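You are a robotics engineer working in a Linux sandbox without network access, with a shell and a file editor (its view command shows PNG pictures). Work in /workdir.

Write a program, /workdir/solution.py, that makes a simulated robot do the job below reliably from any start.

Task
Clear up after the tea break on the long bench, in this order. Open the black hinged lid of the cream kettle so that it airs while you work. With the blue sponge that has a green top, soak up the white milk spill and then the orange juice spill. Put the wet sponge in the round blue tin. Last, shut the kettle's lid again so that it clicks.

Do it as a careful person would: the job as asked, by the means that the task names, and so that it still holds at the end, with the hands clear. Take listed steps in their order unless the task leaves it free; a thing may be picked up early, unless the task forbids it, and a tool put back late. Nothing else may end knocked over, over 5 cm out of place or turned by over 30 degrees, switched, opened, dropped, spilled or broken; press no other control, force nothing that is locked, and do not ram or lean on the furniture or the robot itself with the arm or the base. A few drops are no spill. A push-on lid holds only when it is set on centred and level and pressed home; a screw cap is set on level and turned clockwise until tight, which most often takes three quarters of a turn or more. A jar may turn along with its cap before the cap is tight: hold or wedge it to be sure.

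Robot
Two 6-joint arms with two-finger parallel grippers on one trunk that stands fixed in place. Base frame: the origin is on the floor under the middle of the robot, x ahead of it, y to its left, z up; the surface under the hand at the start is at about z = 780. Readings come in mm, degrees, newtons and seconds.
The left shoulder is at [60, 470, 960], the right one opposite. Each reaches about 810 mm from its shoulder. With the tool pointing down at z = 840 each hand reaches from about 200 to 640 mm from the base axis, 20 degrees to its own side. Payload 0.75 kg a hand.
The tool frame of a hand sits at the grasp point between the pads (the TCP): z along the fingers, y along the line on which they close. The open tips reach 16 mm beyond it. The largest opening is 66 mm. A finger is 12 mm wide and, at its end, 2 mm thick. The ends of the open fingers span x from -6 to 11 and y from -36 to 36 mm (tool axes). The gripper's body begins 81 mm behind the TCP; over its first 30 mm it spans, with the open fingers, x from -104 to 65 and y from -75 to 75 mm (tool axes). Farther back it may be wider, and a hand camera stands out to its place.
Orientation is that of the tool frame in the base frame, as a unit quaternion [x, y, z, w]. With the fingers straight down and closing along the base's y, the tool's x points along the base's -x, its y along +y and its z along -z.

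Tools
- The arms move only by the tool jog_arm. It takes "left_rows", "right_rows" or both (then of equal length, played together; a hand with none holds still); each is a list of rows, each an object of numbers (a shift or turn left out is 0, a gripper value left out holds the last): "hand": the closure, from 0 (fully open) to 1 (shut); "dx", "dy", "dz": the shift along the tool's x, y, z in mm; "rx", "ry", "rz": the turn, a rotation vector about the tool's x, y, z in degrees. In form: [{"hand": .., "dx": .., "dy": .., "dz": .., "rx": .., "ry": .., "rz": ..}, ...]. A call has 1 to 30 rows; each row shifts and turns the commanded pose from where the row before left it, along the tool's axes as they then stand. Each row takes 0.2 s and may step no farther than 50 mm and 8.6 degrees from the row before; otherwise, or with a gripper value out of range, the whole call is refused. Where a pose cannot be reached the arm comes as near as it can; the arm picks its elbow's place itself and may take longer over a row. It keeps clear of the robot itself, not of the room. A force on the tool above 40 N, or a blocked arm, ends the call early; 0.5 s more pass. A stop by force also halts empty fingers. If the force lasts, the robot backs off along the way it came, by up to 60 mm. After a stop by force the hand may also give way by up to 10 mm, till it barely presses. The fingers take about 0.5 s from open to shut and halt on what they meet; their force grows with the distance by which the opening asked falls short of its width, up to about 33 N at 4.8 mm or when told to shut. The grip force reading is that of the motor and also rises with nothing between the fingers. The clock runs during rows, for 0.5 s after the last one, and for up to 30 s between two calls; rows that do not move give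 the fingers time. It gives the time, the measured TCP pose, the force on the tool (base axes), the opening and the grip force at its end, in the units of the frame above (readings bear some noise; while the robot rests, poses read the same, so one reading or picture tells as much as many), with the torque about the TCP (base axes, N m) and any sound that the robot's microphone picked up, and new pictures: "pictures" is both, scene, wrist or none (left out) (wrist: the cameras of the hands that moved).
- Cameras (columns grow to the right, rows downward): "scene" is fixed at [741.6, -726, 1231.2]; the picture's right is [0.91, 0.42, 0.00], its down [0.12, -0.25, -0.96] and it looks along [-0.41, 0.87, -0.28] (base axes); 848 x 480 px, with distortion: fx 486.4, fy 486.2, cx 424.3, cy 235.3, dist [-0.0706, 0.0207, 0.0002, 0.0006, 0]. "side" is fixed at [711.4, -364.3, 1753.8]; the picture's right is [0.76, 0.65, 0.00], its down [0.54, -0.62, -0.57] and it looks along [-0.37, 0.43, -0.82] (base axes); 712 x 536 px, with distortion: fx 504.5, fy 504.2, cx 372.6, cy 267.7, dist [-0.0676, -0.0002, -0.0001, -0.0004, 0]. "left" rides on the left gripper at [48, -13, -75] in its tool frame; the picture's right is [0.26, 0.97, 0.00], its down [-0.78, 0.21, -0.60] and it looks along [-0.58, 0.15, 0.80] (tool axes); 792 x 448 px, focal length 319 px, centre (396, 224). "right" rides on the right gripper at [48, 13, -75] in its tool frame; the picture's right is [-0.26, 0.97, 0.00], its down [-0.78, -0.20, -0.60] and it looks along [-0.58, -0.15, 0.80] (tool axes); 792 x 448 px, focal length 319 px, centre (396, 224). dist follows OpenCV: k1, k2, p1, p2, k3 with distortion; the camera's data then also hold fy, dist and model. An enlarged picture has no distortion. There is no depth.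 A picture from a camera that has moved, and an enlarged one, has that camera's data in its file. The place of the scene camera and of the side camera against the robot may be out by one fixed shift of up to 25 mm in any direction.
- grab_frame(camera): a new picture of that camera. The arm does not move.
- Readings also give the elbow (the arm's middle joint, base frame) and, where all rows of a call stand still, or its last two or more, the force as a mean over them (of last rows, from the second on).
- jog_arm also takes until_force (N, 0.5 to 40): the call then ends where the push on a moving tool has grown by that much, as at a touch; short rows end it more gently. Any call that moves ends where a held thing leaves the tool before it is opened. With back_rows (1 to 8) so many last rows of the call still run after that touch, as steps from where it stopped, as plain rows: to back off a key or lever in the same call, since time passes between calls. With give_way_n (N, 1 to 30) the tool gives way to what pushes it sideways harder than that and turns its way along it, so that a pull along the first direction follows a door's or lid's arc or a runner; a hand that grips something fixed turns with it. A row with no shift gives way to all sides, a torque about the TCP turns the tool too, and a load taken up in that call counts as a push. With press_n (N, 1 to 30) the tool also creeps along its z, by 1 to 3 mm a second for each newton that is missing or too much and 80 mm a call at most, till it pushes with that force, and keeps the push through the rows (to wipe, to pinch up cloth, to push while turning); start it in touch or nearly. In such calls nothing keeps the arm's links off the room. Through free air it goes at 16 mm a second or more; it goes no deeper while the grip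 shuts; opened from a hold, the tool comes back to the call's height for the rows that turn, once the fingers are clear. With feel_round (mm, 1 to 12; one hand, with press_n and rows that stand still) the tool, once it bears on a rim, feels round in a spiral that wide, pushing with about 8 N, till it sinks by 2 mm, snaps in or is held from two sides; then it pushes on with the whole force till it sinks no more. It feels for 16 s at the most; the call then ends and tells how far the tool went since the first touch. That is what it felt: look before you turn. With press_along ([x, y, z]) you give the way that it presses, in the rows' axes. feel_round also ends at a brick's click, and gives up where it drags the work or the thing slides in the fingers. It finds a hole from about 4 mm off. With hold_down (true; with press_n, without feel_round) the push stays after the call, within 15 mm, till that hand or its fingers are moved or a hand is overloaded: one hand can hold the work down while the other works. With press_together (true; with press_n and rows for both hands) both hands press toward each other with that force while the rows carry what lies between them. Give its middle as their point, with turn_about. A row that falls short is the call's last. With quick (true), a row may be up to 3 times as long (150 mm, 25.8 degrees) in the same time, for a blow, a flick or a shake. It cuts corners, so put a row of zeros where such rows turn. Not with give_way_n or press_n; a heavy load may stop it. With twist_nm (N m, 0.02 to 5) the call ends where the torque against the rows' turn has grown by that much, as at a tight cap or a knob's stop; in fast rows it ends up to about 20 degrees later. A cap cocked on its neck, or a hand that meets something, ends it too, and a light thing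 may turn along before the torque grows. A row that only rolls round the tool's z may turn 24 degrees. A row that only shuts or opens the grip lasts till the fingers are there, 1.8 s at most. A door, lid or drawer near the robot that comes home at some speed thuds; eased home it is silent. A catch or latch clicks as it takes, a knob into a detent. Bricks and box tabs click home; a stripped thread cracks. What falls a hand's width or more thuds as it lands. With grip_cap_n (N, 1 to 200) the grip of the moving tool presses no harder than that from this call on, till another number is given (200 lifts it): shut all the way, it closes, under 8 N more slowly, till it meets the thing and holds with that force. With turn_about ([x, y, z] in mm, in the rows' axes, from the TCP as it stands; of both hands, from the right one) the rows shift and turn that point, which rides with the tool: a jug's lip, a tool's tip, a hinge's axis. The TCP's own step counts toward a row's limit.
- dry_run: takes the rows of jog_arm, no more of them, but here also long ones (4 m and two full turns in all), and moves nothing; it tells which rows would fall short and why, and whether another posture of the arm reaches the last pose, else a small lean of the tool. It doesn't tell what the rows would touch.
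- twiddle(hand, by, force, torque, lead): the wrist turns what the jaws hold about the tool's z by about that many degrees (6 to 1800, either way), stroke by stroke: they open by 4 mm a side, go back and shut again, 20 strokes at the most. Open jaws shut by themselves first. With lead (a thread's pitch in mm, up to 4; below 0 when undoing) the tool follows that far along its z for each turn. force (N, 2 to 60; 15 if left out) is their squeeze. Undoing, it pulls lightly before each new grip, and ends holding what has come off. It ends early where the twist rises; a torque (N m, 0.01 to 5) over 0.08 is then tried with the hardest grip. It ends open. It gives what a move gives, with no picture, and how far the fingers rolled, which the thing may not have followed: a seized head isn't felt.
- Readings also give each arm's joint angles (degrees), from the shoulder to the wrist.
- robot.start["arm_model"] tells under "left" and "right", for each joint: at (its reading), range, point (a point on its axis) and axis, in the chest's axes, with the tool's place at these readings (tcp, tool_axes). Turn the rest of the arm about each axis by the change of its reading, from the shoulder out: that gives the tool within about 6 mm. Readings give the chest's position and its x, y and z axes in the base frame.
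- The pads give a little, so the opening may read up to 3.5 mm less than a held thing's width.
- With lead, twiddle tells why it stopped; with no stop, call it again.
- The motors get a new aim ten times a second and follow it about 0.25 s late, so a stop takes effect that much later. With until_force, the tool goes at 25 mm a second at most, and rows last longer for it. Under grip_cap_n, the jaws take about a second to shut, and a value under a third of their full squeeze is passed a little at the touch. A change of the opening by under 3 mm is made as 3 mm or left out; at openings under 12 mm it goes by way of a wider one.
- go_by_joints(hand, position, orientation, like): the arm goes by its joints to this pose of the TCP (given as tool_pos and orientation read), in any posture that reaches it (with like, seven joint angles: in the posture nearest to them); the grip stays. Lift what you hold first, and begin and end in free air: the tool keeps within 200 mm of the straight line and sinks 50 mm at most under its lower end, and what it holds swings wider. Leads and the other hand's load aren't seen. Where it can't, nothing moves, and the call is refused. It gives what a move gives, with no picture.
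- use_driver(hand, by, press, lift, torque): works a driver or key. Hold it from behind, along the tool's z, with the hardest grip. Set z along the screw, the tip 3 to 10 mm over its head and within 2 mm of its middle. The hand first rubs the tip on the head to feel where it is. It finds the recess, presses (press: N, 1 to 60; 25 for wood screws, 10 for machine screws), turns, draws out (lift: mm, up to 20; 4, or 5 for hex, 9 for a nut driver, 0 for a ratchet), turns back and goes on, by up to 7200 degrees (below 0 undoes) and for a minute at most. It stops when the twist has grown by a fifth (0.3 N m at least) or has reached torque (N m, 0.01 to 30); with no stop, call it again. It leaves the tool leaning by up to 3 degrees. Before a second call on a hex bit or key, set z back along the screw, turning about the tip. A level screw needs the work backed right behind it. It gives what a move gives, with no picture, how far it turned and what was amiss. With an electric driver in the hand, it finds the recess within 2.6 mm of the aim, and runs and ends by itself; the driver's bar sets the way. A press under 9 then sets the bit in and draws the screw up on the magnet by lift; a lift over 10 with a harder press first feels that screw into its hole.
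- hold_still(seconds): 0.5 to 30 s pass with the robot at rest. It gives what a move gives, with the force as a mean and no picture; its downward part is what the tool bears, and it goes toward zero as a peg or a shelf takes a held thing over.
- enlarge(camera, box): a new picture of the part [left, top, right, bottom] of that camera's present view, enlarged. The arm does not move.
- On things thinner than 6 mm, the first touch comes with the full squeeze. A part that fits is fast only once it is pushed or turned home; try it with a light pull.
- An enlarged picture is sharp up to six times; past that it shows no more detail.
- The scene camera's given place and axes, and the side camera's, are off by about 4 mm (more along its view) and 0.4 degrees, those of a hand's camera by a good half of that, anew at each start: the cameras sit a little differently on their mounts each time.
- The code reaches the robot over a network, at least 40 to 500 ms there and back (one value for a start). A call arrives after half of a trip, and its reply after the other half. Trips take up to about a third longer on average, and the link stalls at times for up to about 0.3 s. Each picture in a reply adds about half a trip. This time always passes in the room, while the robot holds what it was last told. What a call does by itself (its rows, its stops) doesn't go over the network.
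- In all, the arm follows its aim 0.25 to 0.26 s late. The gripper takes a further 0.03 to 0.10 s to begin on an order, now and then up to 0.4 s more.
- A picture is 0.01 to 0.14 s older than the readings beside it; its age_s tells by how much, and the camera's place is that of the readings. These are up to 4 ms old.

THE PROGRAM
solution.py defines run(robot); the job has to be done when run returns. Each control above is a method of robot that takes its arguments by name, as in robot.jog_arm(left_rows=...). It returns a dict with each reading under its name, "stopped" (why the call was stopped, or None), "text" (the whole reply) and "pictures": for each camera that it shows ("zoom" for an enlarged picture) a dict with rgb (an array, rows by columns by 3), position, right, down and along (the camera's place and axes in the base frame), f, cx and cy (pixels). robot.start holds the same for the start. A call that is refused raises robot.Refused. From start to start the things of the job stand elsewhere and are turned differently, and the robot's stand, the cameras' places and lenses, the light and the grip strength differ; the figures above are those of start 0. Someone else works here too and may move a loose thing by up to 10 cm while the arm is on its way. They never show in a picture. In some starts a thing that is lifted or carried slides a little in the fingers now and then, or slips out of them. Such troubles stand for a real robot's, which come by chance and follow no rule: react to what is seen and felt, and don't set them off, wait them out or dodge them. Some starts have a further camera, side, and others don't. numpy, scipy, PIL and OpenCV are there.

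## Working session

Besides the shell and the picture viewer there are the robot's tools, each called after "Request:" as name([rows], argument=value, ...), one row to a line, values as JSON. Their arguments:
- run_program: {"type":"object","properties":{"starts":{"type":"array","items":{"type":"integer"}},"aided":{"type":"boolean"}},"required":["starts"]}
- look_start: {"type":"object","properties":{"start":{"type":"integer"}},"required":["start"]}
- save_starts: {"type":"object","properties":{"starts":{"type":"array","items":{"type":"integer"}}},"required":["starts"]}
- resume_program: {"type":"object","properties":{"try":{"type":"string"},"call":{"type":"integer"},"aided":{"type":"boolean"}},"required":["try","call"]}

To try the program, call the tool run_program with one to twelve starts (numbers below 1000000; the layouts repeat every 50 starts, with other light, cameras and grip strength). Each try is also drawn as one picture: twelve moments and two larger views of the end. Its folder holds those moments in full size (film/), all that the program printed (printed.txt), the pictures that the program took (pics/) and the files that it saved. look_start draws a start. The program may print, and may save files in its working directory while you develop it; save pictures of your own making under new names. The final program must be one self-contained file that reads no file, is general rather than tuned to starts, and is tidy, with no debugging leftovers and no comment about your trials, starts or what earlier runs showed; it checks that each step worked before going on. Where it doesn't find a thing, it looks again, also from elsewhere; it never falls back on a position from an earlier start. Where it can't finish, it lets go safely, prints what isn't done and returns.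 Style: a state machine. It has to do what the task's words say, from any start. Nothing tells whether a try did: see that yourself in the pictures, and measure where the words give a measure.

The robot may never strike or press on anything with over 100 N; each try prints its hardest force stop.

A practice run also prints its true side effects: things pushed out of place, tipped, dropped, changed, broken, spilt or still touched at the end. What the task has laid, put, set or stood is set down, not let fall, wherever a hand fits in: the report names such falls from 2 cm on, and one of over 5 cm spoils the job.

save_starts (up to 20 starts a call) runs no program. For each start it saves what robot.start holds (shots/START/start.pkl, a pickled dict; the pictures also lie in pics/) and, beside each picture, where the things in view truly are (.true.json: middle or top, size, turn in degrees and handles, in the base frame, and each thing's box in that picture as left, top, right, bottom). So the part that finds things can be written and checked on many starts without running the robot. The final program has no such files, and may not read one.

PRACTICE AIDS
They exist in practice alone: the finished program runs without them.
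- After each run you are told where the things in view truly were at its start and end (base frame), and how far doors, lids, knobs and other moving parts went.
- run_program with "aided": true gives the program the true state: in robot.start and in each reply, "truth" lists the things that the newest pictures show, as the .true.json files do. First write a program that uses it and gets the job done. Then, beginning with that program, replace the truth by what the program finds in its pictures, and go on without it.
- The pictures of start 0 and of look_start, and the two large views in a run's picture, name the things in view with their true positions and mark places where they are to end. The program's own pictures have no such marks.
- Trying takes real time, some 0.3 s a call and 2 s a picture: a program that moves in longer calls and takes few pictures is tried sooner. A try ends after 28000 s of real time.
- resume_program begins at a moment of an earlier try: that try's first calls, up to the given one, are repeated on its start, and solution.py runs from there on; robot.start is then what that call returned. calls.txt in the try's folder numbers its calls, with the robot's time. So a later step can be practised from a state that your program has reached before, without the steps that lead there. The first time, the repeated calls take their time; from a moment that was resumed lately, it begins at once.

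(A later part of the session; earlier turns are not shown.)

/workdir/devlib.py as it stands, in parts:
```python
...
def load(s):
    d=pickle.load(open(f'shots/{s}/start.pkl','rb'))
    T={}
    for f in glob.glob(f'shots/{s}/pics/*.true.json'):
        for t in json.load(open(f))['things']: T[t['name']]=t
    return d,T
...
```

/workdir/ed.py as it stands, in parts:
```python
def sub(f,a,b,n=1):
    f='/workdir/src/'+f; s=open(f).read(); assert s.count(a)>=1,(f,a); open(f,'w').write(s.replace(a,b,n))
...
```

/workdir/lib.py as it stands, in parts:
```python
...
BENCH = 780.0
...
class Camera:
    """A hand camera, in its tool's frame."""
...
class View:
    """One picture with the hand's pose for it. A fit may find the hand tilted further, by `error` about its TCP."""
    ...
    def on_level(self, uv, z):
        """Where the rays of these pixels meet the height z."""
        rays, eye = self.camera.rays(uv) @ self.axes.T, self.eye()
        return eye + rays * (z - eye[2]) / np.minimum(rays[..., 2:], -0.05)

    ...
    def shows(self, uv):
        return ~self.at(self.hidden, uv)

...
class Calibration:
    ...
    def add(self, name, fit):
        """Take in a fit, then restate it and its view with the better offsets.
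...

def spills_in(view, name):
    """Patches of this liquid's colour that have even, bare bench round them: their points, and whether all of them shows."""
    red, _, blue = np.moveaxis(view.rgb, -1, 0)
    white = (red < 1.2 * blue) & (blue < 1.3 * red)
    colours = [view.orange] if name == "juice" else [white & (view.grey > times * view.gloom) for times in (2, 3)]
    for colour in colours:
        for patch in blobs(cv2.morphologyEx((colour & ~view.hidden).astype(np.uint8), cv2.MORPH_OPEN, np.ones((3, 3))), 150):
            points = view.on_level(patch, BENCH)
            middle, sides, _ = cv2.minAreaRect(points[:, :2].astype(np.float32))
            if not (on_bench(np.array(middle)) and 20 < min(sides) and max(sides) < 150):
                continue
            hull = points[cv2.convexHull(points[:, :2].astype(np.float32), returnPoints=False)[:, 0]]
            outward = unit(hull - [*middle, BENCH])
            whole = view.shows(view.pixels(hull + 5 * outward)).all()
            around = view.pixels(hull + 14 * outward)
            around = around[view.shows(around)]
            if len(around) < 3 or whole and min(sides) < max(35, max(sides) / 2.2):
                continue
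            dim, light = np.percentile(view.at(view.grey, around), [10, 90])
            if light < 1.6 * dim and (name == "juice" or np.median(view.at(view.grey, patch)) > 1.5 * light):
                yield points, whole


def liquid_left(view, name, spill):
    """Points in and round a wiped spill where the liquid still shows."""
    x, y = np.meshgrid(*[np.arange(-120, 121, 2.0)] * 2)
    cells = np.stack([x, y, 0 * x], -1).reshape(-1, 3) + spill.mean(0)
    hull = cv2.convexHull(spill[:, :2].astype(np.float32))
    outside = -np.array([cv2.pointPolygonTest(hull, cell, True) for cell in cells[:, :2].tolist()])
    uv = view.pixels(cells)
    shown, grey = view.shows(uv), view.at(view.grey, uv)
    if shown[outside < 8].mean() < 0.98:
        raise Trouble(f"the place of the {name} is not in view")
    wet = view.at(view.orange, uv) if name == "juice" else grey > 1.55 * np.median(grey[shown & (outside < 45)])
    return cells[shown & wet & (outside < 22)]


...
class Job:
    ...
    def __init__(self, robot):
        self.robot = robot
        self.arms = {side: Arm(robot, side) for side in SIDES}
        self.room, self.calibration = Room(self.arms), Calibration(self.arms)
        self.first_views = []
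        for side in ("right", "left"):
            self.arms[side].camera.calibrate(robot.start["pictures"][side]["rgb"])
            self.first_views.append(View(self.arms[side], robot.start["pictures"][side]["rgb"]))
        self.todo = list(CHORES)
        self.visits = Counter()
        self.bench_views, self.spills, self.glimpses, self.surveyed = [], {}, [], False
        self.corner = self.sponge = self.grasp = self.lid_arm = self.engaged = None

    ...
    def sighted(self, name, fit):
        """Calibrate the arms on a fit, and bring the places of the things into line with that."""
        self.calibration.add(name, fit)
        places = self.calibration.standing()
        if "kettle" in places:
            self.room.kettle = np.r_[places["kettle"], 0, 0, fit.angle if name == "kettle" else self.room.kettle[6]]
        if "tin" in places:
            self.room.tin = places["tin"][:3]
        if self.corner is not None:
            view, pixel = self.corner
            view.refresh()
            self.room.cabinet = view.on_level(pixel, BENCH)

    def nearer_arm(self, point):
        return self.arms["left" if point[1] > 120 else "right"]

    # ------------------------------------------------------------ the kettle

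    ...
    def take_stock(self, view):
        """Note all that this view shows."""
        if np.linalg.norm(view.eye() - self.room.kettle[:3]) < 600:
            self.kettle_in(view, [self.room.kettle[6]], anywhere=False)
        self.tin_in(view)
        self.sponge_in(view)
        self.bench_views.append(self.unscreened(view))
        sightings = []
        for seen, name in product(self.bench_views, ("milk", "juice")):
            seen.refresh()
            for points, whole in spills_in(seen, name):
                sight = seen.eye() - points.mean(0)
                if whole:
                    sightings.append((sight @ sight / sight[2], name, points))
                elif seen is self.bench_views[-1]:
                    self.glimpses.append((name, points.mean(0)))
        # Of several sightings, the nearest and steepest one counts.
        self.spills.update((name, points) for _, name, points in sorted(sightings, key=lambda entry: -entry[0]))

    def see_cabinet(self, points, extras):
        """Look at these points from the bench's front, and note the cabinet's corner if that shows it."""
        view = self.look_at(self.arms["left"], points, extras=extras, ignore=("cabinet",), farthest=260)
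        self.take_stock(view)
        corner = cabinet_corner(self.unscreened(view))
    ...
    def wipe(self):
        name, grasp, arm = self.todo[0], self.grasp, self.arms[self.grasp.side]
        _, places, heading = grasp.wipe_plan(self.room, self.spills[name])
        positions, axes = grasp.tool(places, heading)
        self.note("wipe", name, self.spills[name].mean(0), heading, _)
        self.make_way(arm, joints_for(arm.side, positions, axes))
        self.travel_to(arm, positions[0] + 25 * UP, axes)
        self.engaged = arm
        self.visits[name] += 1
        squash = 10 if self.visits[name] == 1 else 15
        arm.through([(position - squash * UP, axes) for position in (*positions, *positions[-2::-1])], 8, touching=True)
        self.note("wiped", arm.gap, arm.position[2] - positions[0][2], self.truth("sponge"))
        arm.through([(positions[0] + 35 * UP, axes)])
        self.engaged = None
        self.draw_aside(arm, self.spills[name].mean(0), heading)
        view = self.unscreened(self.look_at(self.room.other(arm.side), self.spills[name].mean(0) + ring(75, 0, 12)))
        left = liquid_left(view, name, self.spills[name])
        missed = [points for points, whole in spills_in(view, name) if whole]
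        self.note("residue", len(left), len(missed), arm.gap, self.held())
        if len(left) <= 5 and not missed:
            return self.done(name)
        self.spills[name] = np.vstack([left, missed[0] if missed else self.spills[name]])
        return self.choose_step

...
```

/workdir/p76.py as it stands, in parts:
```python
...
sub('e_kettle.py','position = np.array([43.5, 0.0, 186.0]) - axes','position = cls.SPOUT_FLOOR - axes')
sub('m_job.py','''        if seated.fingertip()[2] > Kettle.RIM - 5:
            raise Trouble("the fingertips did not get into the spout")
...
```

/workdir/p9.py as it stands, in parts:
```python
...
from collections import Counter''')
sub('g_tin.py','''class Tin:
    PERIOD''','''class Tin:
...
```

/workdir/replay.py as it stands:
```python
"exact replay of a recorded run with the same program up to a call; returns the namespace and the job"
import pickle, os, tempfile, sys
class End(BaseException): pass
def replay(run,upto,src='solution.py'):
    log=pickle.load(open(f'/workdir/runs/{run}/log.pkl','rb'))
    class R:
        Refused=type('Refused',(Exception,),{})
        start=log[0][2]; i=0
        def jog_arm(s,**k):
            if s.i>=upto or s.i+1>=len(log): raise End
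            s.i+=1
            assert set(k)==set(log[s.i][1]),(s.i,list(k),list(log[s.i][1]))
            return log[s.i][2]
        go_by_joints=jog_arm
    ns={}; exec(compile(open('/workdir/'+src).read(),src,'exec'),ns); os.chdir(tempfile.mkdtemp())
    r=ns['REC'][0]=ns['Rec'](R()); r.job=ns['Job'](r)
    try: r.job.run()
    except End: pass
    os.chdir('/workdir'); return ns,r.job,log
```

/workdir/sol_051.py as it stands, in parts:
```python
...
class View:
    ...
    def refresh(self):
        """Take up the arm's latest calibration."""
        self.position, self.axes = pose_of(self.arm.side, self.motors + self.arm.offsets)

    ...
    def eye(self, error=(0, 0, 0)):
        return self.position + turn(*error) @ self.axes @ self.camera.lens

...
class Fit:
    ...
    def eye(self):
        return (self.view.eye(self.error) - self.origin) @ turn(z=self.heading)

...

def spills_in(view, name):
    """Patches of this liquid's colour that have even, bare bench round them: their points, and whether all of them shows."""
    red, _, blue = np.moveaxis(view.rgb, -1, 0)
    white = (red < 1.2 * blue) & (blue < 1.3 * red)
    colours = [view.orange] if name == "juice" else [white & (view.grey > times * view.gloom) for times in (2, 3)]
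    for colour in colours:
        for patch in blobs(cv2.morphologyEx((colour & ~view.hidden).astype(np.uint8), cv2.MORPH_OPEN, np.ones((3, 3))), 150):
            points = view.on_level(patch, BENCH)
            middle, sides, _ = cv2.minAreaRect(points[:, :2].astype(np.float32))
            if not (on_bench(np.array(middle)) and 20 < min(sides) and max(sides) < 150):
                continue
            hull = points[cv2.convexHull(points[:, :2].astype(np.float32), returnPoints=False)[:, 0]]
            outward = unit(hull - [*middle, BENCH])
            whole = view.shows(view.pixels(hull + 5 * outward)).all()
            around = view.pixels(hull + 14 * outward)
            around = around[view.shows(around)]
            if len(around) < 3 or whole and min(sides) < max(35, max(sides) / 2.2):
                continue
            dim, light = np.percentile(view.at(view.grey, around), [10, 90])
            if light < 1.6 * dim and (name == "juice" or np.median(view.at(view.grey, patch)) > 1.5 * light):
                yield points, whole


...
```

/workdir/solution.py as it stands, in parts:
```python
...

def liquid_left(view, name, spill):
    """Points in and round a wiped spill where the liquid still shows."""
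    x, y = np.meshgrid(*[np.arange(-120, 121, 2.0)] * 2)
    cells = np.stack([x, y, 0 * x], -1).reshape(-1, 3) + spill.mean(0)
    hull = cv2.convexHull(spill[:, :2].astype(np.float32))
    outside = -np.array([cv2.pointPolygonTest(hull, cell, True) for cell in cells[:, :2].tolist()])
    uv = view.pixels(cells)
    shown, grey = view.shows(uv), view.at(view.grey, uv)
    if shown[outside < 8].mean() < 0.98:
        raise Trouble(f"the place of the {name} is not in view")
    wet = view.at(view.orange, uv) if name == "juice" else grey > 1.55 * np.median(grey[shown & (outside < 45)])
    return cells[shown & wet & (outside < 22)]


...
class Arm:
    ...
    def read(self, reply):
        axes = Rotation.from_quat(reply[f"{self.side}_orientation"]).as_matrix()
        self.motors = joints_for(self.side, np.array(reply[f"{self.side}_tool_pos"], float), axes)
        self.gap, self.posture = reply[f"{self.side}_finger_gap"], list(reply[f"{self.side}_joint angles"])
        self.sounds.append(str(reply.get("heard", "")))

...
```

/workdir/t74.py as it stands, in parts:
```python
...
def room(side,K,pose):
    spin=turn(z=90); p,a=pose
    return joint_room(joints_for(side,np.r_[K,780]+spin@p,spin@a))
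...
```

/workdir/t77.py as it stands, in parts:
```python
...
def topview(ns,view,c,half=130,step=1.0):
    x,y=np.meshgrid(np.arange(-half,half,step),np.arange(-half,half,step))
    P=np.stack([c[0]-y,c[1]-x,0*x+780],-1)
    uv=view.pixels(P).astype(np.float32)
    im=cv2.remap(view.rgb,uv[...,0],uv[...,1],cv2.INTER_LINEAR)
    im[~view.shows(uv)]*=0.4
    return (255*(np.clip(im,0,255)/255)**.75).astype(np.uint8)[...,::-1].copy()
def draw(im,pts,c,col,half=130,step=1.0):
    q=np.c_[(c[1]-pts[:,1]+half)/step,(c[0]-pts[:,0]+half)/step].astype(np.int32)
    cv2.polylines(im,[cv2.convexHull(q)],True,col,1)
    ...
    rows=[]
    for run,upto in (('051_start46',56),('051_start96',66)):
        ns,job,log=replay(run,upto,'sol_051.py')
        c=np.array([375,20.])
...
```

View /workdir/v/a.png

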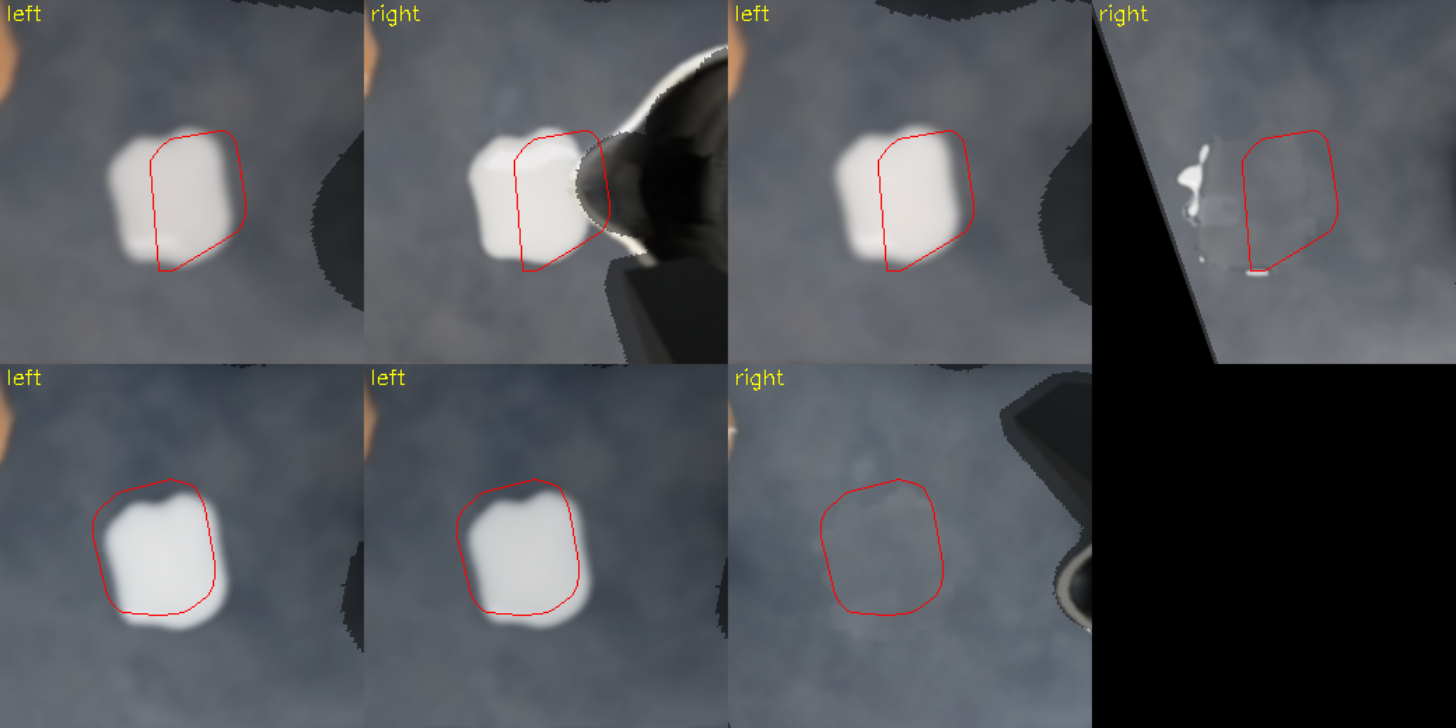

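```bash
cd /workdir; grep -n -A12 "^def blobs" src/*.py; cat > t78.py <<'E'
import sys,cv2,numpy as np
from replay import replay
ns,job,log=replay('051_start46',36,'sol_051.py')
for i,v in enumerate(job.bench_views):
    v.refresh()
    for name in ('milk','juice'):
        for p,w in ns['spills_in'](v,name):
            s=v.eye()-p.mean(0)
            print(i,v.arm.side,name,w,len(p),p.min(0).round(),p.max(0).round(),round(s@s/s[2]),v.gloom)
print({k:(p.min(0).round(),p.max(0).round()) for k,p in job.spills.items()})
E
python t78.py
```

```text
src/f_sponge.py:5:def blobs(mask, least):
src/f_sponge.py-6-    """The pixels (u, v) of each connected patch, largest first."""
src/f_sponge.py-7-    _, labels, stats, _ = cv2.connectedComponentsWithStats(mask.astype(np.uint8))
src/f_sponge.py-8-    order = 1 + np.argsort(-stats[1:, cv2.CC_STAT_AREA])
src/f_sponge.py-9-    return [np.argwhere(labels == i)[:, ::-1].astype(float) for i in order if stats[i, cv2.CC_STAT_AREA] >= least]
src/f_sponge.py-10-
src/f_sponge.py-11-
src/f_sponge.py-12-def slab(low, high):
src/f_sponge.py-13-    """A layer of the sponge, between these heights."""
src/f_sponge.py-14-    edge = np.vstack([arc(8, 0, 45, 6) @ turn(z=45 + 90 * i).T + [39.25 * x, 24.15 * y, 0]
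src/f_sponge.py-15-                      for i, (x, y) in enumerate(((1, 1), (-1, 1), (-1, -1), (1, -1)))])
src/f_sponge.py-16-    return np.vstack([edge * [0.979, 0.969, 1] + high * UP, edge + (high - 1.5) * UP, edge + max(low, 1.5) * UP])
src/f_sponge.py-17-
0 left milk True 1049 [315. -19. 780.] [411.  66. 780.] 939 62.23815
0 left milk True 693 [322. -10. 780.] [402.  57. 780.] 938 62.23815
0 left juice True 1153 [421. 133. 780.] [514. 212. 780.] 822 62.23815
1 right milk False 1922 [318. -10. 780.] [414.  75. 780.] 702 68.0285
1 right milk False 1824 [ 195. -397.  780.] [ 242. -290.  780.] 527 68.0285
1 right milk False 1482 [323.  -4. 780.] [408.  68. 780.] 701 68.0285
1 right milk False 673 [ 196. -392.  780.] [ 234. -355.  780.] 538 68.0285
2 left milk True 1041 [317. -18. 780.] [412.  67. 780.] 940 69.28261
2 left milk True 639 [325.  -7. 780.] [403.  56. 780.] 940 69.28261
2 left juice True 1158 [422. 134. 780.] [516. 213. 780.] 825 69.28261
{'milk': (array([331., -26., 780.]), array([412.,  43., 780.])), 'juice': (array([427., 123., 780.]), array([521., 203., 780.]))}
```

```bash
cd /workdir; cat > t79.py <<'E'
"collect the bench views and check views of recorded runs"
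import sys,pickle,glob,os,tempfile,numpy as np
from replay import End
def pack(v):
    return dict(side=v.arm.side,rgb=v.raw,hidden=v.hidden.copy(),position=v.position.copy(),axes=v.axes.copy(),lens=v.camera.lens.copy(),gloom=v.gloom,motors=v.motors.copy())
def collect(run):
    log=pickle.load(open(f'/workdir/runs/{run}/log.pkl','rb'))
    class R:
        Refused=type('Refused',(Exception,),{})
        start=log[0][2]; i=0
        def jog_arm(s,**k):
            if s.i+1>=len(log): raise End
            s.i+=1
            assert set(k)==set(log[s.i][1])
            return log[s.i][2]
        go_by_joints=jog_arm
    ns={}; exec(compile(open(f'/workdir/runs/{run}/solution.py').read(),'s','exec'),ns); os.chdir(tempfile.mkdtemp())
    V=ns['View']; init=V.__init__
    def _i(s,arm,rgb): init(s,arm,rgb); s.raw=rgb
    V.__init__=_i
    out=dict(checks=[],bench=None)
    ll=ns['liquid_left']
    def _ll(view,name,spill):
        for v in r.job.bench_views: v.refresh()
        out['checks'].append((pack(view),name,spill.copy(),[pack(v) for v in r.job.bench_views]))
        return ll(view,name,spill)
    ns['liquid_left']=_ll
    def stop(self): raise End
    ns['Job'].put_away=stop
    r=ns['REC'][0]=ns['Rec'](R()); r.job=ns['Job'](r)
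    try: r.job.run()
    except End: pass
    os.chdir('/workdir'); pickle.dump(out['checks'],open(f'/workdir/chk/{run}.pkl','wb'))
    return len(out['checks'])
os.makedirs('chk',exist_ok=True)
runs=sorted(os.path.basename(d) for b in ('045','046','047','051') for d in glob.glob(f'runs/{b}_*'))
k=int(sys.argv[1])
for run in runs[k::2]:
    try: print(run,collect(run),flush=True)
    except Exception as e: os.chdir('/workdir'); print(run,'ERR',repr(e),flush=True)
E
export OMP_NUM_THREADS=1 OPENBLAS_NUM_THREADS=1; (time python t79.py 0 > c0.txt 2>&1) 2>&1 | grep real & python t79.py 1 > c1.txt 2>&1; wait; cat c0.txt c1.txt | tr '\n' ';' | cut -c1-2500; du -sh chk
```

```text
Still running in the background as job /tmp/bash_jobs.1000/dcaa95d118eb (pid 17784).
```

```bash
cd /workdir; cat src/h_room.py src/i_arm.py; sed -n 1,85p src/a_head.py
```

```text
# ---------------------------------------------------------------- clearance and routes

MARGIN, USABLE = 40.0, 12.0
PLATE_EDGE, PLATE_TOP = 185.0, 832.0
CLUTTER = 120.0


def ball_gaps(centres, others, radii):
    """Distance from each centre to the nearest of the other balls."""
    squares = (centres ** 2).sum(-1)[..., None] + (others ** 2).sum(-1) - 2 * centres @ others.T
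    return (np.sqrt(np.maximum(squares, 0)) - radii).min(-1)


def corner_gap(a, b):
    """Distance from the quadrant where both coordinates are negative."""
    return np.hypot(np.maximum(a, 0), np.maximum(b, 0)) + np.minimum(np.maximum(a, b), 0)


def frames(first, toward):
    """Right-handed axes whose first one is given and whose second one is square to `toward`."""
    second = unit(np.cross(toward, first))
    return np.stack([first, second, np.cross(first, second)], -1)


class Room:
    """What has been seen so far, and how far an arm keeps from it."""

    def __init__(self, arms):
        self.arms = arms
        self.kettle = None
        self.tin = None
        self.cabinet = None
        self.sponge = None
        self.keep_dry = []
        self.front = 0.0

    def other(self, side):
        return self.arms[SIDES[side == "left"]]

    def screens(self, side, ignore=()):
        """Balls of what can stand between this arm's camera and the bench."""
        balls = [self.other(side).balls()]
        if self.kettle is not None and "kettle" not in ignore:
            balls.append(Kettle.balls(self.kettle[:3], self.kettle[3], self.kettle[6]))
        if self.tin is not None and "tin" not in ignore:
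            balls.append(Tin.balls(self.tin))
        return np.vstack([centres for centres, _ in balls]), np.concatenate([radii for _, radii in balls])

    def clearance(self, side, joints, gap=OPENING, load=(), ignore=()):
        centres, radii = arm_balls(side, joints, gap, load)
        x, y, z = np.moveaxis(centres, -1, 0)
        gaps = [z - BENCH + (MARGIN if "bench" in ignore else MARGIN / 2), corner_gap(x - PLATE_EDGE, z - PLATE_TOP)]
        if self.kettle is not None:
            origin, heading, angle = self.kettle[:3], self.kettle[3], self.kettle[6]
            ahead = (centres - origin) @ turn(z=heading)[:, 0]
            gaps.append(corner_gap(ahead + 130, z - BENCH - CLUTTER))
            if "kettle" not in ignore:
                gaps.append(ball_gaps(centres, *Kettle.balls(origin, heading, angle)))
        if self.tin is not None and "tin" not in ignore:
            gaps.append(corner_gap(np.hypot(x - self.tin[0], y - self.tin[1]) - Tin.RADIUS, z - BENCH - Tin.HEIGHT))
        if self.cabinet is not None:
            gaps.append(corner_gap(self.cabinet[0] - x, self.cabinet[1] - y) - 10 * self.arms[side].bumps)
        if self.sponge is not None and "sponge" not in ignore:
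            gaps.append(corner_gap(np.hypot(x - self.sponge[0], y - self.sponge[1]) - 50, z - BENCH - 32) + MARGIN / 2)
        if "arm" not in ignore:
            gaps.append(ball_gaps(centres, *self.other(side).balls()) - MARGIN / 4)
        return (np.min(gaps, 0) - radii).min(-1)

    def ease(self, side, joints, gap=OPENING, load=(), ignore=("arm", "bench", "sponge")):
        """Clearance and reach as one figure; from USABLE up a pose will do."""
        ease = np.minimum(USABLE + 3 * joint_room(joints), MARGIN)
        reached = ease > 0
        ease[reached] = np.minimum(ease[reached], self.clearance(side, joints[reached], gap, load, ignore))
        return ease

    def vantage(self, arm, points, extras=None, ignore=(), farthest=400, elsewhere=False):
        """Joints from which the arm's camera shows these points, and as many of the extras as it can."""
        count, middle = 5000, points.mean(0)
        eyes = RANDOM.uniform([170, -560, 1150], [farthest, 560, 1340], (count, 3)) + SHOULDERS[arm.side] * [0, 1, 0]
        rays = unit(arm.camera.rays(RANDOM.uniform([280, 60], [510, 200], (count, 2))))
        axes = frames(unit(middle - eyes), RANDOM.normal(size=(count, 3))) @ np.swapaxes(frames(rays, UP), 1, 2)
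        joints = np.vstack([joints_for(arm.side, eyes - axes @ arm.camera.lens, axes), arm.joints])
        joints = joints[(joint_room(joints) > 3) & (pose_of(arm.side, joints)[0][:, 2] > 1080)][-500:]
        position, axes = pose_of(arm.side, joints)
        eyes = position + axes @ arm.camera.lens
        hidden = arm.camera.fingers(PICTURE, OPENING)
        centres, radii = self.screens(arm.side, ignore)

        def seen(targets):
            uv = arm.camera.pixels((targets - position[:, None]) @ axes)
            u, v = np.moveaxis(np.clip(uv, 10, np.array(PICTURE[::-1]) - 10), -1, 0)
            framed = (u == uv[..., 0]) & (v == uv[..., 1]) & ~hidden[v.astype(int), u.astype(int)]
            if self.cabinet is not None and "cabinet" not in ignore:
                share = (self.cabinet[0] - eyes[:, :1]) / np.maximum(targets[:, 0] - eyes[:, :1], 1)
                framed &= (share > 1) | (eyes[:, 1:2] + share * (targets[:, 1] - eyes[:, 1:2]) < self.cabinet[1] - 15)
            offsets = centres - eyes[:, None]
            along = unit(targets - eyes[:, None]) @ np.swapaxes(offsets, 1, 2)
            before = (along > 0) & (along < np.linalg.norm(targets - eyes[:, None], axis=-1)[..., None])
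            return framed & ~(before & ((offsets ** 2).sum(-1)[:, None] - along ** 2 < (radii + 12) ** 2)).any(-1)

        clear = self.clearance(arm.side, joints)
        cost = (1500 * (1 - seen(points).mean(1)) + 30 * np.maximum(MARGIN + 10 - clear, 0)
                + 0.5 * np.linalg.norm(joints - arm.joints, axis=1) + 60 * (joints != arm.joints).any(1)
                + 0.5 * np.linalg.norm((eyes - middle)[:, :2], axis=1) + 30 * np.maximum(eyes[:, 0] - farthest, 0))
        if elsewhere:
            cost += 4 * np.maximum(120 - np.linalg.norm(position - arm.position, axis=1), 0)
        if extras is not None:
            cost -= 400 * seen(extras).mean(1)
        return joints[cost.argmin()]

    def carrying_cost(self, places):
        """A load is best kept low, over the bench and off the spills that are still to be wiped."""
        cost = 1.5 * np.maximum(places[..., 2] - BENCH - 60, 0) + 0.5 * np.maximum(self.front - places[..., 0], 0) ** 2
        for spot in self.keep_dry:
            cost += 1.5 * np.maximum(120 - np.linalg.norm((places - spot)[..., :2], axis=-1), 0) ** 2
        return cost

    def route(self, side, start, goal, gap, load):
        """A short way through joint space that keeps clear, or None."""
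        share = np.linspace(0, 1, 31)[:, None]
        bends = np.sin(np.pi * share * [1, 2, 3])
        straight = start + share * (goal - start)
        least = min(MARGIN / 2, *self.clearance(side, np.array([start, goal]), gap, load)) - 6

        def rated(shapes):
            paths = np.clip(straight + bends @ shapes, np.minimum(JOINTS_LOW, straight), np.maximum(JOINTS_HIGH, straight))
            clear = self.clearance(side, paths, gap, load)
            tool = pose_of(side, paths)[0]
            steps = np.linalg.norm(np.diff(tool, axis=-2), axis=-1) + np.linalg.norm(np.diff(paths, axis=-2), axis=-1)
            cost = (steps ** 2).sum(-1) ** 0.5 * 5.5 + 0.15 * (np.maximum(MARGIN - clear, 0) ** 2).sum(-1)
            if len(load):
                cost += self.carrying_cost(tool).mean(-1)
            return cost + 200 * np.maximum(least - clear.min(-1), 0), paths, clear.min(-1)

        best = np.zeros((3, 6))
        cost, path, clear = rated(best)
        if clear >= min(MARGIN, least + 26) and not len(load):
            return path
        for spread in (25, 25, 18, 12, 12, 8, 8, 5, 5, 3, 3, 2):
            shapes = best + RANDOM.normal(size=(70, 3, 6)) * spread * RANDOM.random((70, 1, 1)) * [[1], [0.4], [0.2]]
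            costs, paths, clears = rated(shapes)
            i = costs.argmin()
            if costs[i] < cost:
                best, cost, path, clear = shapes[i], costs[i], paths[i], clears[i]
        return path if clear >= least else None


# ---------------------------------------------------------------- moving an arm

class Arm:
    """Turns joint paths into rows, leading each joint by the slack that its friction takes up."""
    SLACK = np.array([0.18, 0.98, 0.52, 0.15, 0.3, 0.2])
    BIAS, MOST_BIAS = np.array([0.0, -0.3, 0.0, 0.0, -0.1, 0.0]), 2.5

    def __init__(self, robot, side):
        self.robot, self.side = robot, side
        self.camera = Camera(side)
        self.offsets, self.bias = np.zeros(6), self.BIAS
        self.load = ()
        self.sounds, self.bumps = [], 0
        self.read(robot.start)
        self.aim_here()

    joints = property(lambda self: self.motors + self.offsets)
    intended = property(lambda self: self.course + self.offsets)
    position = property(lambda self: pose_of(self.side, self.joints)[0])
    axes = property(lambda self: pose_of(self.side, self.joints)[1])

    def balls(self):
        return arm_balls(self.side, self.joints, self.gap, self.load)

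    def read(self, reply):
        axes = Rotation.from_quat(reply[f"{self.side}_orientation"]).as_matrix()
        self.motors = joints_for(self.side, np.array(reply[f"{self.side}_tool_pos"], float), axes)
        self.gap, self.posture = reply[f"{self.side}_finger_gap"], list(reply[f"{self.side}_joint angles"])
        self.sounds.append(str(reply.get("heard", "")))

    def heard(self, word):
        return any(word in sound for sound in self.sounds)

    def aim_here(self):
        self.aim, self.course, self.lead = pose_of(self.side, self.motors), self.motors, np.zeros(6)
        self.adrift = False

    def regain_aim(self):
        """Rows are relative, so after a command that fell short the aim has to be set anew, in free air."""
        if self.adrift or np.abs(self.bias).max() >= self.MOST_BIAS:
            self.adrift, self.bias = False, self.BIAS
            position, axes = pose_of(self.side, self.motors)
            reply = self.robot.go_by_joints(hand=self.side, position=position.tolist(), like=self.posture,
                                            orientation=Rotation.from_matrix(axes).as_quat().tolist())
            self.aim_here()
            self.read(reply)

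    def jog(self, rows, **options):
        reply = self.robot.jog_arm(**{f"{self.side}_rows": rows}, **options)
        self.read(reply)
        if reply["stopped"] or "commanded pose is now the measured" in reply["text"]:
            self.aim_here()
        self.adrift |= "out of reach" in reply["text"]
        return reply

    def grip(self, gap, rows=1, **options):
        """Open or shut the fingers where they are."""
        self.jog([{"hand": float(np.clip(1 - gap / OPENING, 0, 1))}] * rows, **options)

    def look(self):
        rgb = self.jog([{"dx": 0.0}], pictures="wrist")["pictures"][self.side]["rgb"]
        if self.gap > OPENING - 0.5 and self.camera.pictures < 3:
            self.camera.calibrate(rgb)
        return View(self, rgb)

    def play(self, joints):
        """The least and the most lead at which the joints stay put; the shoulder sags and sticks more as it leans out."""
        sag = joints * [0, -0.01, 0, 0, 0, 0]
        return self.bias - self.SLACK + 2.35 * sag, self.bias + self.SLACK + 0.97 * sag

    def follow(self, path, step=38.0, touching=False):
        """Run along a joint path. In a stretched arm friction alone can set off a force stop,
        so after such a stop it goes on for as long as it gains ground."""
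        path = np.array(path)
        for retry in range(8):
            before = self.motors
            stopped = self.run_along(path, step, touching)
            if not stopped:
                return
            stretched = "force" in stopped and self.motors[2] < 48
            if not stretched or retry and np.abs(self.motors - before).max() < 0.5:
                break
            path = path[np.linalg.norm(path - self.joints, axis=1).argmin():]
        self.bumps += 0.5 if stretched else "force" in stopped or "blocked" in stopped
        raise Trouble(f"the {self.side} arm {stopped}")

    def run_along(self, path, step, touching):
        """Why the arm was stopped on this path, if it was. Clear of contact, what is left over corrects the later leads."""
        commands = [joints_for(self.side, *self.aim)]
        for target in path - self.offsets:
            count = int(np.abs(target - self.course).max()) + 1
            for joints in np.linspace(self.course, target, count + 1)[1:]:
                self.lead = np.clip(self.lead + 8 * (joints - self.course), *self.play(joints))
                self.course = joints
                commands.append(joints + self.lead)
        aims = self.row_ends(np.array(commands), step)
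        for first in range(0, len(aims), 30):
            rows = []
            for position, axes in aims[first:first + 30]:
                move = np.r_[(position - self.aim[0]) @ self.aim[1], turn_vector(self.aim[1].T @ axes)]
                rows.append(dict(zip(("dx", "dy", "dz", "rx", "ry", "rz"), move.tolist())))
                self.aim = position, axes
            stopped = self.jog(rows)["stopped"]
            if stopped:
                return stopped
        if not touching:
            self.bias = np.clip(self.bias + 0.6 * (self.course - self.motors), -self.MOST_BIAS, self.MOST_BIAS)
            self.course, self.lead = self.motors, commands[-1] - self.motors
        return None

    def row_ends(self, commands, step):
        """Poses along the commanded joint path, a row apart and closer together toward its end."""
        positions, axes = pose_of(self.side, commands)
        turns = np.degrees(Rotation.from_matrix(np.swapaxes(axes[:-1], 1, 2) @ axes[1:]).magnitude())
        shifts = np.linalg.norm(np.diff(positions, axis=0), axis=1)
        effort = np.r_[0, np.cumsum(np.maximum(shifts / step, turns / min(7.5, step / 3)) + 1e-6)]
        marks = np.linspace(0, effort[-1], int(effort[-1]) + 2)[1:]
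        if len(marks) > 2:
            marks = np.insert(marks, -1, marks[-1] - marks[0] / 3)
        return list(zip(*pose_of(self.side, np.stack([np.interp(marks, effort, q) for q in commands.T], 1))))

    def through(self, poses, step=20.0, touching=False):
        """Straight lines through these tool poses."""
        position, axes = pose_of(self.side, self.intended)
        path = []
        for end, end_axes in poses:
            swing = turn_vector(end_axes @ axes.T)
            count = int(max(np.linalg.norm(end - position) / 10, np.linalg.norm(swing) / 3)) + 1
            path += [joints_for(self.side, position + share * (end - position), turn(*swing * share) @ axes)
                     for share in np.linspace(0, 1, count + 1)[1:]]
            position, axes = end, end_axes
        if joint_room(np.array(path)).min() < min(joint_room(self.intended), 0) - 7:
            raise Trouble(f"the {self.side} arm does not reach that far")
        self.follow(path, step, touching)

    def settle(self, position, axes, tolerance=1.0, step=20.0):
        """Go straight to a pose in free air and correct until the readings agree with it."""
        for _ in range(4):
            self.through([(position, axes)], step)
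            if np.linalg.norm(self.position - position) < tolerance:
                break

    def hoist(self, height, rise, step=10.0):
        """Bring the tool to this height by so much of the joints' `rise` per millimetre."""
        self.follow([self.intended + (height - self.position[2]) * rise], step)

    def back_off(self, distance, lift=0.0):
        position, axes = pose_of(self.side, self.intended)
        self.through([(position - distance * axes[:, 2] + lift * UP, axes)])
"""Clear up after the tea break: air the kettle, soak up the milk and the juice, put the sponge away, shut the kettle.

Things are found in the hand cameras' pictures by fitting their known shapes to edges, and the same fits calibrate the
arms. Moves are planned in joint space round balls that stand for the arms and the things. The class Job at the end
is the state machine that does the work. Lengths are in millimetres and angles in degrees.
"""
from collections import Counter
from copy import copy
from itertools import product

import cv2
import numpy as np
from scipy.ndimage import gaussian_filter, map_coordinates
from scipy.optimize import least_squares
from scipy.spatial.transform import Rotation

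BENCH = 780.0
UP = np.array([0.0, 0.0, 1.0])
DOWN = np.diag([-1.0, 1.0, -1.0])
RANDOM = np.random.default_rng(0)


class Trouble(Exception):
    """A step could not be carried out as planned."""


# ---------------------------------------------------------------- geometry

def turn(x=0.0, y=0.0, z=0.0):
    """Rotation matrix of a rotation vector in degrees."""
    return Rotation.from_rotvec([x, y, z], degrees=True).as_matrix()


def turn_vector(matrix):
    return Rotation.from_matrix(matrix).as_rotvec(degrees=True)


def unit(v):
    return v / (np.linalg.norm(v, axis=-1, keepdims=True) + 1e-9)


def bearing(v):
    return np.degrees(np.arctan2(v[1], v[0]))


def wrapped(angle, period=360.0):
    return (angle + period / 2) % period - period / 2


def tool_axes(heading, pitch=0.0):
    """Fingers down, then swung toward the heading by pitch; the camera looks toward the heading."""
    return turn(z=heading) @ turn(y=-pitch) @ DOWN


def ring(radius, z, count=72, x=0.0):
    a = np.linspace(0, 2 * np.pi, count, endpoint=False)
    return np.c_[x + radius * np.cos(a), radius * np.sin(a), np.full(count, float(z))]


def rings(profile, count=72, x=0.0):
    return np.vstack([ring(radius, z, count, x) for radius, z in profile])


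def arc(radius, z, half_angle, count):
    a = np.radians(np.linspace(-half_angle, half_angle, count))
    return np.c_[radius * np.cos(a), radius * np.sin(a), np.full(count, float(z))]


def bench_grid(step):
    """Points of the bench in front of the robot."""
    x, y = np.meshgrid(np.arange(200, 820, step), np.arange(-650, 650, step))
    return np.c_[x.ravel(), y.ravel(), np.full(x.size, BENCH)]


def peaks(places, scores, apart, count):
    """Indices of the best scores whose places lie apart from each other."""
    scores, found = scores.copy(), []
    for _ in range(count):
        found.append(scores.argmax())
        scores[np.linalg.norm(places - places[found[-1]], axis=1) < apart] = -np.inf
    return found


def on_bench(point):
    return 200 < point[0] < 820 and abs(point[1]) < 650
```

```bash
cd /workdir; cat c0.txt c1.txt | tr '\n' ';' | cut -c1-2500; du -sh chk; ls /tmp/bash_jobs.1000/dcaa95d118eb; pgrep -fa t79
```

```text
045_start350 2;pry_catch: the right arm does not reach that far;045_start355 2;045_start362 2;045_start369 2;045_start371 2;045_start378 2;046_start100005 3;046_start321727 2;046_start519306 3;046_start666624 3;046_start777739 2;046_start903230 2;047_start150026 2;047_start26022 2;047_start482036 3;045_start351 2;045_start360 3;045_start365 2;045_start370 2;045_start377 2;045_start383 2;046_start250123 2;046_start412735 2;raise_lid: the lid does not stand fully open;046_start58012 2;046_start734202 2;raise_lid: the fingers missed the knob;recover: the right arm stopped in row 1 (right hand): the held thing left the tool; the commanded pose is now the measured one;046_start881417 2;046_start999913 2;047_start204405 2;
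230M	chk
pid
stderr
stdout
waiter
```

```bash
cd /workdir; cp -r src src_051; cat > p77.py <<'E'
from ed import sub
sub('g_tin.py','''    """Points in and round a wiped spill where the liquid still shows."""
    x, y = np.meshgrid(*[np.arange(-120, 121, 2.0)] * 2)
    cells = np.stack([x, y, 0 * x], -1).reshape(-1, 3) + spill.mean(0)
    hull = cv2.convexHull(spill[:, :2].astype(np.float32))
    outside = -np.array([cv2.pointPolygonTest(hull, cell, True) for cell in cells[:, :2].tolist()])
''','''    """Points of a wiped spill where the liquid still shows, and farther out, its patches that have bare bench round them."""
    x, y = np.meshgrid(*[np.arange(-150, 151, 2.0)] * 2)
    cells = np.stack([x, y, 0 * x], -1) + spill.mean(0)
    hull = cv2.convexHull(spill[:, :2].astype(np.float32))
    outside = -np.reshape([cv2.pointPolygonTest(hull, cell, True) for cell in cells[..., :2].reshape(-1, 2).tolist()], x.shape)
''')
sub('g_tin.py','''    return cells[shown & wet & (outside < 22)]
''','''    _, patches = cv2.connectedComponents((wet | ~shown | (outside > 60)).astype(np.uint8))
    return cells[shown & wet & ((outside < 22) | (patches != patches[0, 0]))]
''')
sub('m_job.py','''        self.bench_views, self.spills, self.glimpses, self.surveyed = [], {}, [], False
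''','''        self.bench_views, self.spill_pixels, self.spills, self.glimpses, self.surveyed = [], {}, {}, [], False
''')
sub('m_job.py','''            self.room.cabinet = view.on_level(pixel, BENCH)

''','''            self.room.cabinet = view.on_level(pixel, BENCH)
        for spill, (view, pixels) in self.spill_pixels.items():
            view.refresh()
            self.spills[spill] = view.on_level(pixels, BENCH)

''')
sub('m_job.py','''            for points, whole in spills_in(seen, name):
                sight = seen.eye() - points.mean(0)
                if whole:
                    sightings.append((sight @ sight / sight[2], name, points))
                elif seen is self.bench_views[-1]:
                    self.glimpses.append((name, points.mean(0)))
        # Of several sightings, the nearest and steepest one counts.
        self.spills.update((name, points) for _, name, points in sorted(sightings, key=lambda entry: -entry[0]))
''','''            for points, whole in spills_in(seen, name):
                sight = seen.eye() - points.mean(0)
                if whole:
                    sightings.append((sight @ sight / sight[2] / area(points) ** 2, name, seen, points))
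                elif seen is self.bench_views[-1]:
                    self.glimpses.append((name, points.mean(0)))
        # Of several sightings, the fullest, nearest and steepest one counts.
        for _, name, seen, points in sorted(sightings, key=lambda entry: -entry[0]):
            self.mark_spill(name, seen, points)

    def mark_spill(self, name, view, points):
        self.spills[name], self.spill_pixels[name] = points, (view, view.pixels(points))
''')
sub('m_job.py','''        self.spills[name] = np.vstack([left, missed[0] if missed else self.spills[name]])
''','''        self.mark_spill(name, view, np.vstack([left, missed[0] if missed else self.spills[name]]))
''')
sub('g_tin.py','''def spills_in(view, name):''','''def area(points):
    return cv2.contourArea(cv2.convexHull(points[:, :2].astype(np.float32)))


def spills_in(view, name):''')
E
PYTHONPATH=. python p77.py; ./build.sh; cat > t80.py <<'E'
import pickle,glob,numpy as np,cv2,os
import lib
from lib import *
class A: pass
def unpack(d):
    a=A(); a.side=d['side']; a.camera=Camera(a.side); a.camera.lens=d['lens']; a.motors=d['motors']; a.position=d['position']; a.axes=d['axes']; a.gap=66.
    v=View(a,d['rgb']); v.hidden=d['hidden']; v.gloom=d['gloom']; return v
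if __name__=='__main__':
  for f in sorted(glob.glob('chk/*.pkl')):
    line=os.path.basename(f)[:-4]; seen=set()
    for d,name,spill,bench in pickle.load(open(f,'rb')):
        v=unpack(d); line+=f' | {name[0]} left {len(liquid_left(v,name,spill))}'
        if name in seen: continue
        seen.add(name); S=[]
        for b in map(unpack,bench):
            for p,w in spills_in(b,name):
                s=b.eye()-p.mean(0)
                if w: S.append((s@s/s[2]/area(p)**2,area(p),p))
        S.sort(key=lambda e:e[0]); line+=f' old {area(spill)/100:.0f} new {[int(e[1]/100) for e in S]} d{np.linalg.norm(S[0][2].mean(0)-spill.mean(0)):.0f}'
    print(line)
E
python t80.py
```

```text
045_start350 | m left 0 old 58 new [66, 66, 58, 50] d1 | j left 0 old 52 new [55, 52, 52] d4
045_start351 | m left 0 old 67 new [66, 55] d2 | j left 0 old 54 new [55, 54] d3
045_start355 | m left 0 old 67 new [68, 68] d5 | j left 0 old 56 new [56, 55, 55, 54] d0
045_start360 | m left 12 old 46 new [67, 67, 46] d15 | m left 0 | j left 0 old 54 new [53, 52, 54] d7
045_start362 | m left 0 old 61 new [67, 60] d3 | j left 0 old 54 new [53, 53] d5
045_start365 | m left 0 old 67 new [67, 59] d2 | j left 0 old 57 new [57] d2
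045_start369 | m left 0 old 54 new [66, 54] d1 | j left 0 old 53 new [53, 53] d2
045_start370 | m left 0 old 64 new [64] d3 | j left 0 old 54 new [54, 54] d2
045_start371 | m left 0 old 66 new [66, 66] d11 | j left 0 old 52 new [52, 52] d8
045_start377 | m left 0 old 58 new [66, 58, 60, 60] d2 | j left 0 old 56 new [56, 49] d3
045_start378 | m left 0 old 65 new [65] d1 | j left 0 old 56 new [56, 54, 53] d1
045_start383 | m left 0 old 66 new [66, 56, 63, 63] d3 | j left 0 old 53 new [52] d4
046_start100005 | m left 16 old 45 new [49, 49, 45, 44] d5 | m left 0 | j left 0 old 53 new [53, 53] d7
046_start250123 | m left 0 old 66 new [66, 57, 67, 60] d3 | j left 0 old 59 new [57, 57] d13
046_start321727 | m left 0 old 47 new [66, 46] d3 | j left 0 old 55 new [54, 57, 53, 54] d1
046_start412735 | m left 0 old 59 new [66, 59] d1 | j left 0 old 53 new [53, 52, 54] d3
046_start519306 | m left 111 old 65 new [65, 67] d33 | m left 0 | j left 0 old 52 new [52, 51] d29
046_start58012 | m left 0 old 71 new [68] d11 | j left 0 old 55 new [54, 58] d11
046_start666624 | m left 9 old 56 new [65, 66, 66, 56, 58, 57] d11 | m left 0 | j left 0 old 59 new [56, 55, 58] d18
046_start734202 | m left 32 old 68 new [64, 64] d33 | j left 98 old 56 new [54, 53, 56] d31
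046_start777739 | m left 0 old 61 new [67, 60] d4 | j left 0 old 55 new [54, 52] d5
046_start881417 | m left 0 old 66 new [65, 65, 54] d1 | j left 0 old 56 new [56, 52] d2
046_start903230 | m left 0 old 46 new [64, 65, 50, 45, 66] d2 | j left 0 old 47 new [57, 46, 55, 55] d13
046_start999913 | m left 0 old 55 new [68, 55] d2 | j left 0 old 57 new [56, 54] d7
047_start150026 | m left 0 old 65 new [64, 63] d4 | j left 0 old 56 new [56, 56] d3
047_start204405 | m left 0 old 57 new [61, 60, 57, 57] d3 | j left 0 old 48 new [47, 47] d4
047_start26022 | m left 0 old 66 new [65, 66, 53, 44] d3 | j left 0 old 56 new [55, 57] d3
047_start482036 | m left 37 old 64 new [65, 50] d16 | m left 0 | j left 0 old 50 new [56, 50] d16
```

```bash
cd /workdir; cat > t81.py <<'E'
import sys
from t80 import *
from t77 import topview,draw
rows=[]
for key in sys.argv[1:]:
    row=[]
    for d,name,spill,bench in pickle.load(open(f'chk/{key}.pkl','rb'))[:3]:
        v=unpack(d); c=spill.mean(0); im=topview(None,v,c); draw(im,spill,c,(0,0,255))
        S=[]
        for b in map(unpack,bench):
            for p,w in spills_in(b,name):
                s=b.eye()-p.mean(0)
                if w: S.append((s@s/s[2]/area(p)**2,p))
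        S.sort(key=lambda e:e[0]); draw(im,S[0][1],c,(0,255,0))
        cv2.putText(im,f'{key[9:]} {name} {len(liquid_left(v,name,spill))}',(4,14),0,.5,(0,255,255),1); row.append(im)
    while len(row)<3: row.append(row[0]*0)
    rows.append(np.hstack(row))
if len(rows)%2: rows.append(rows[0]*0)
cv2.imwrite('v/a.png',np.vstack([np.hstack(rows[k:k+2]) for k in range(0,len(rows),2)]))
E
python t81.py 046_start734202 046_start519306 046_start100005 047_start482036 046_start666624 045_start360
```

```text
(no output)
```

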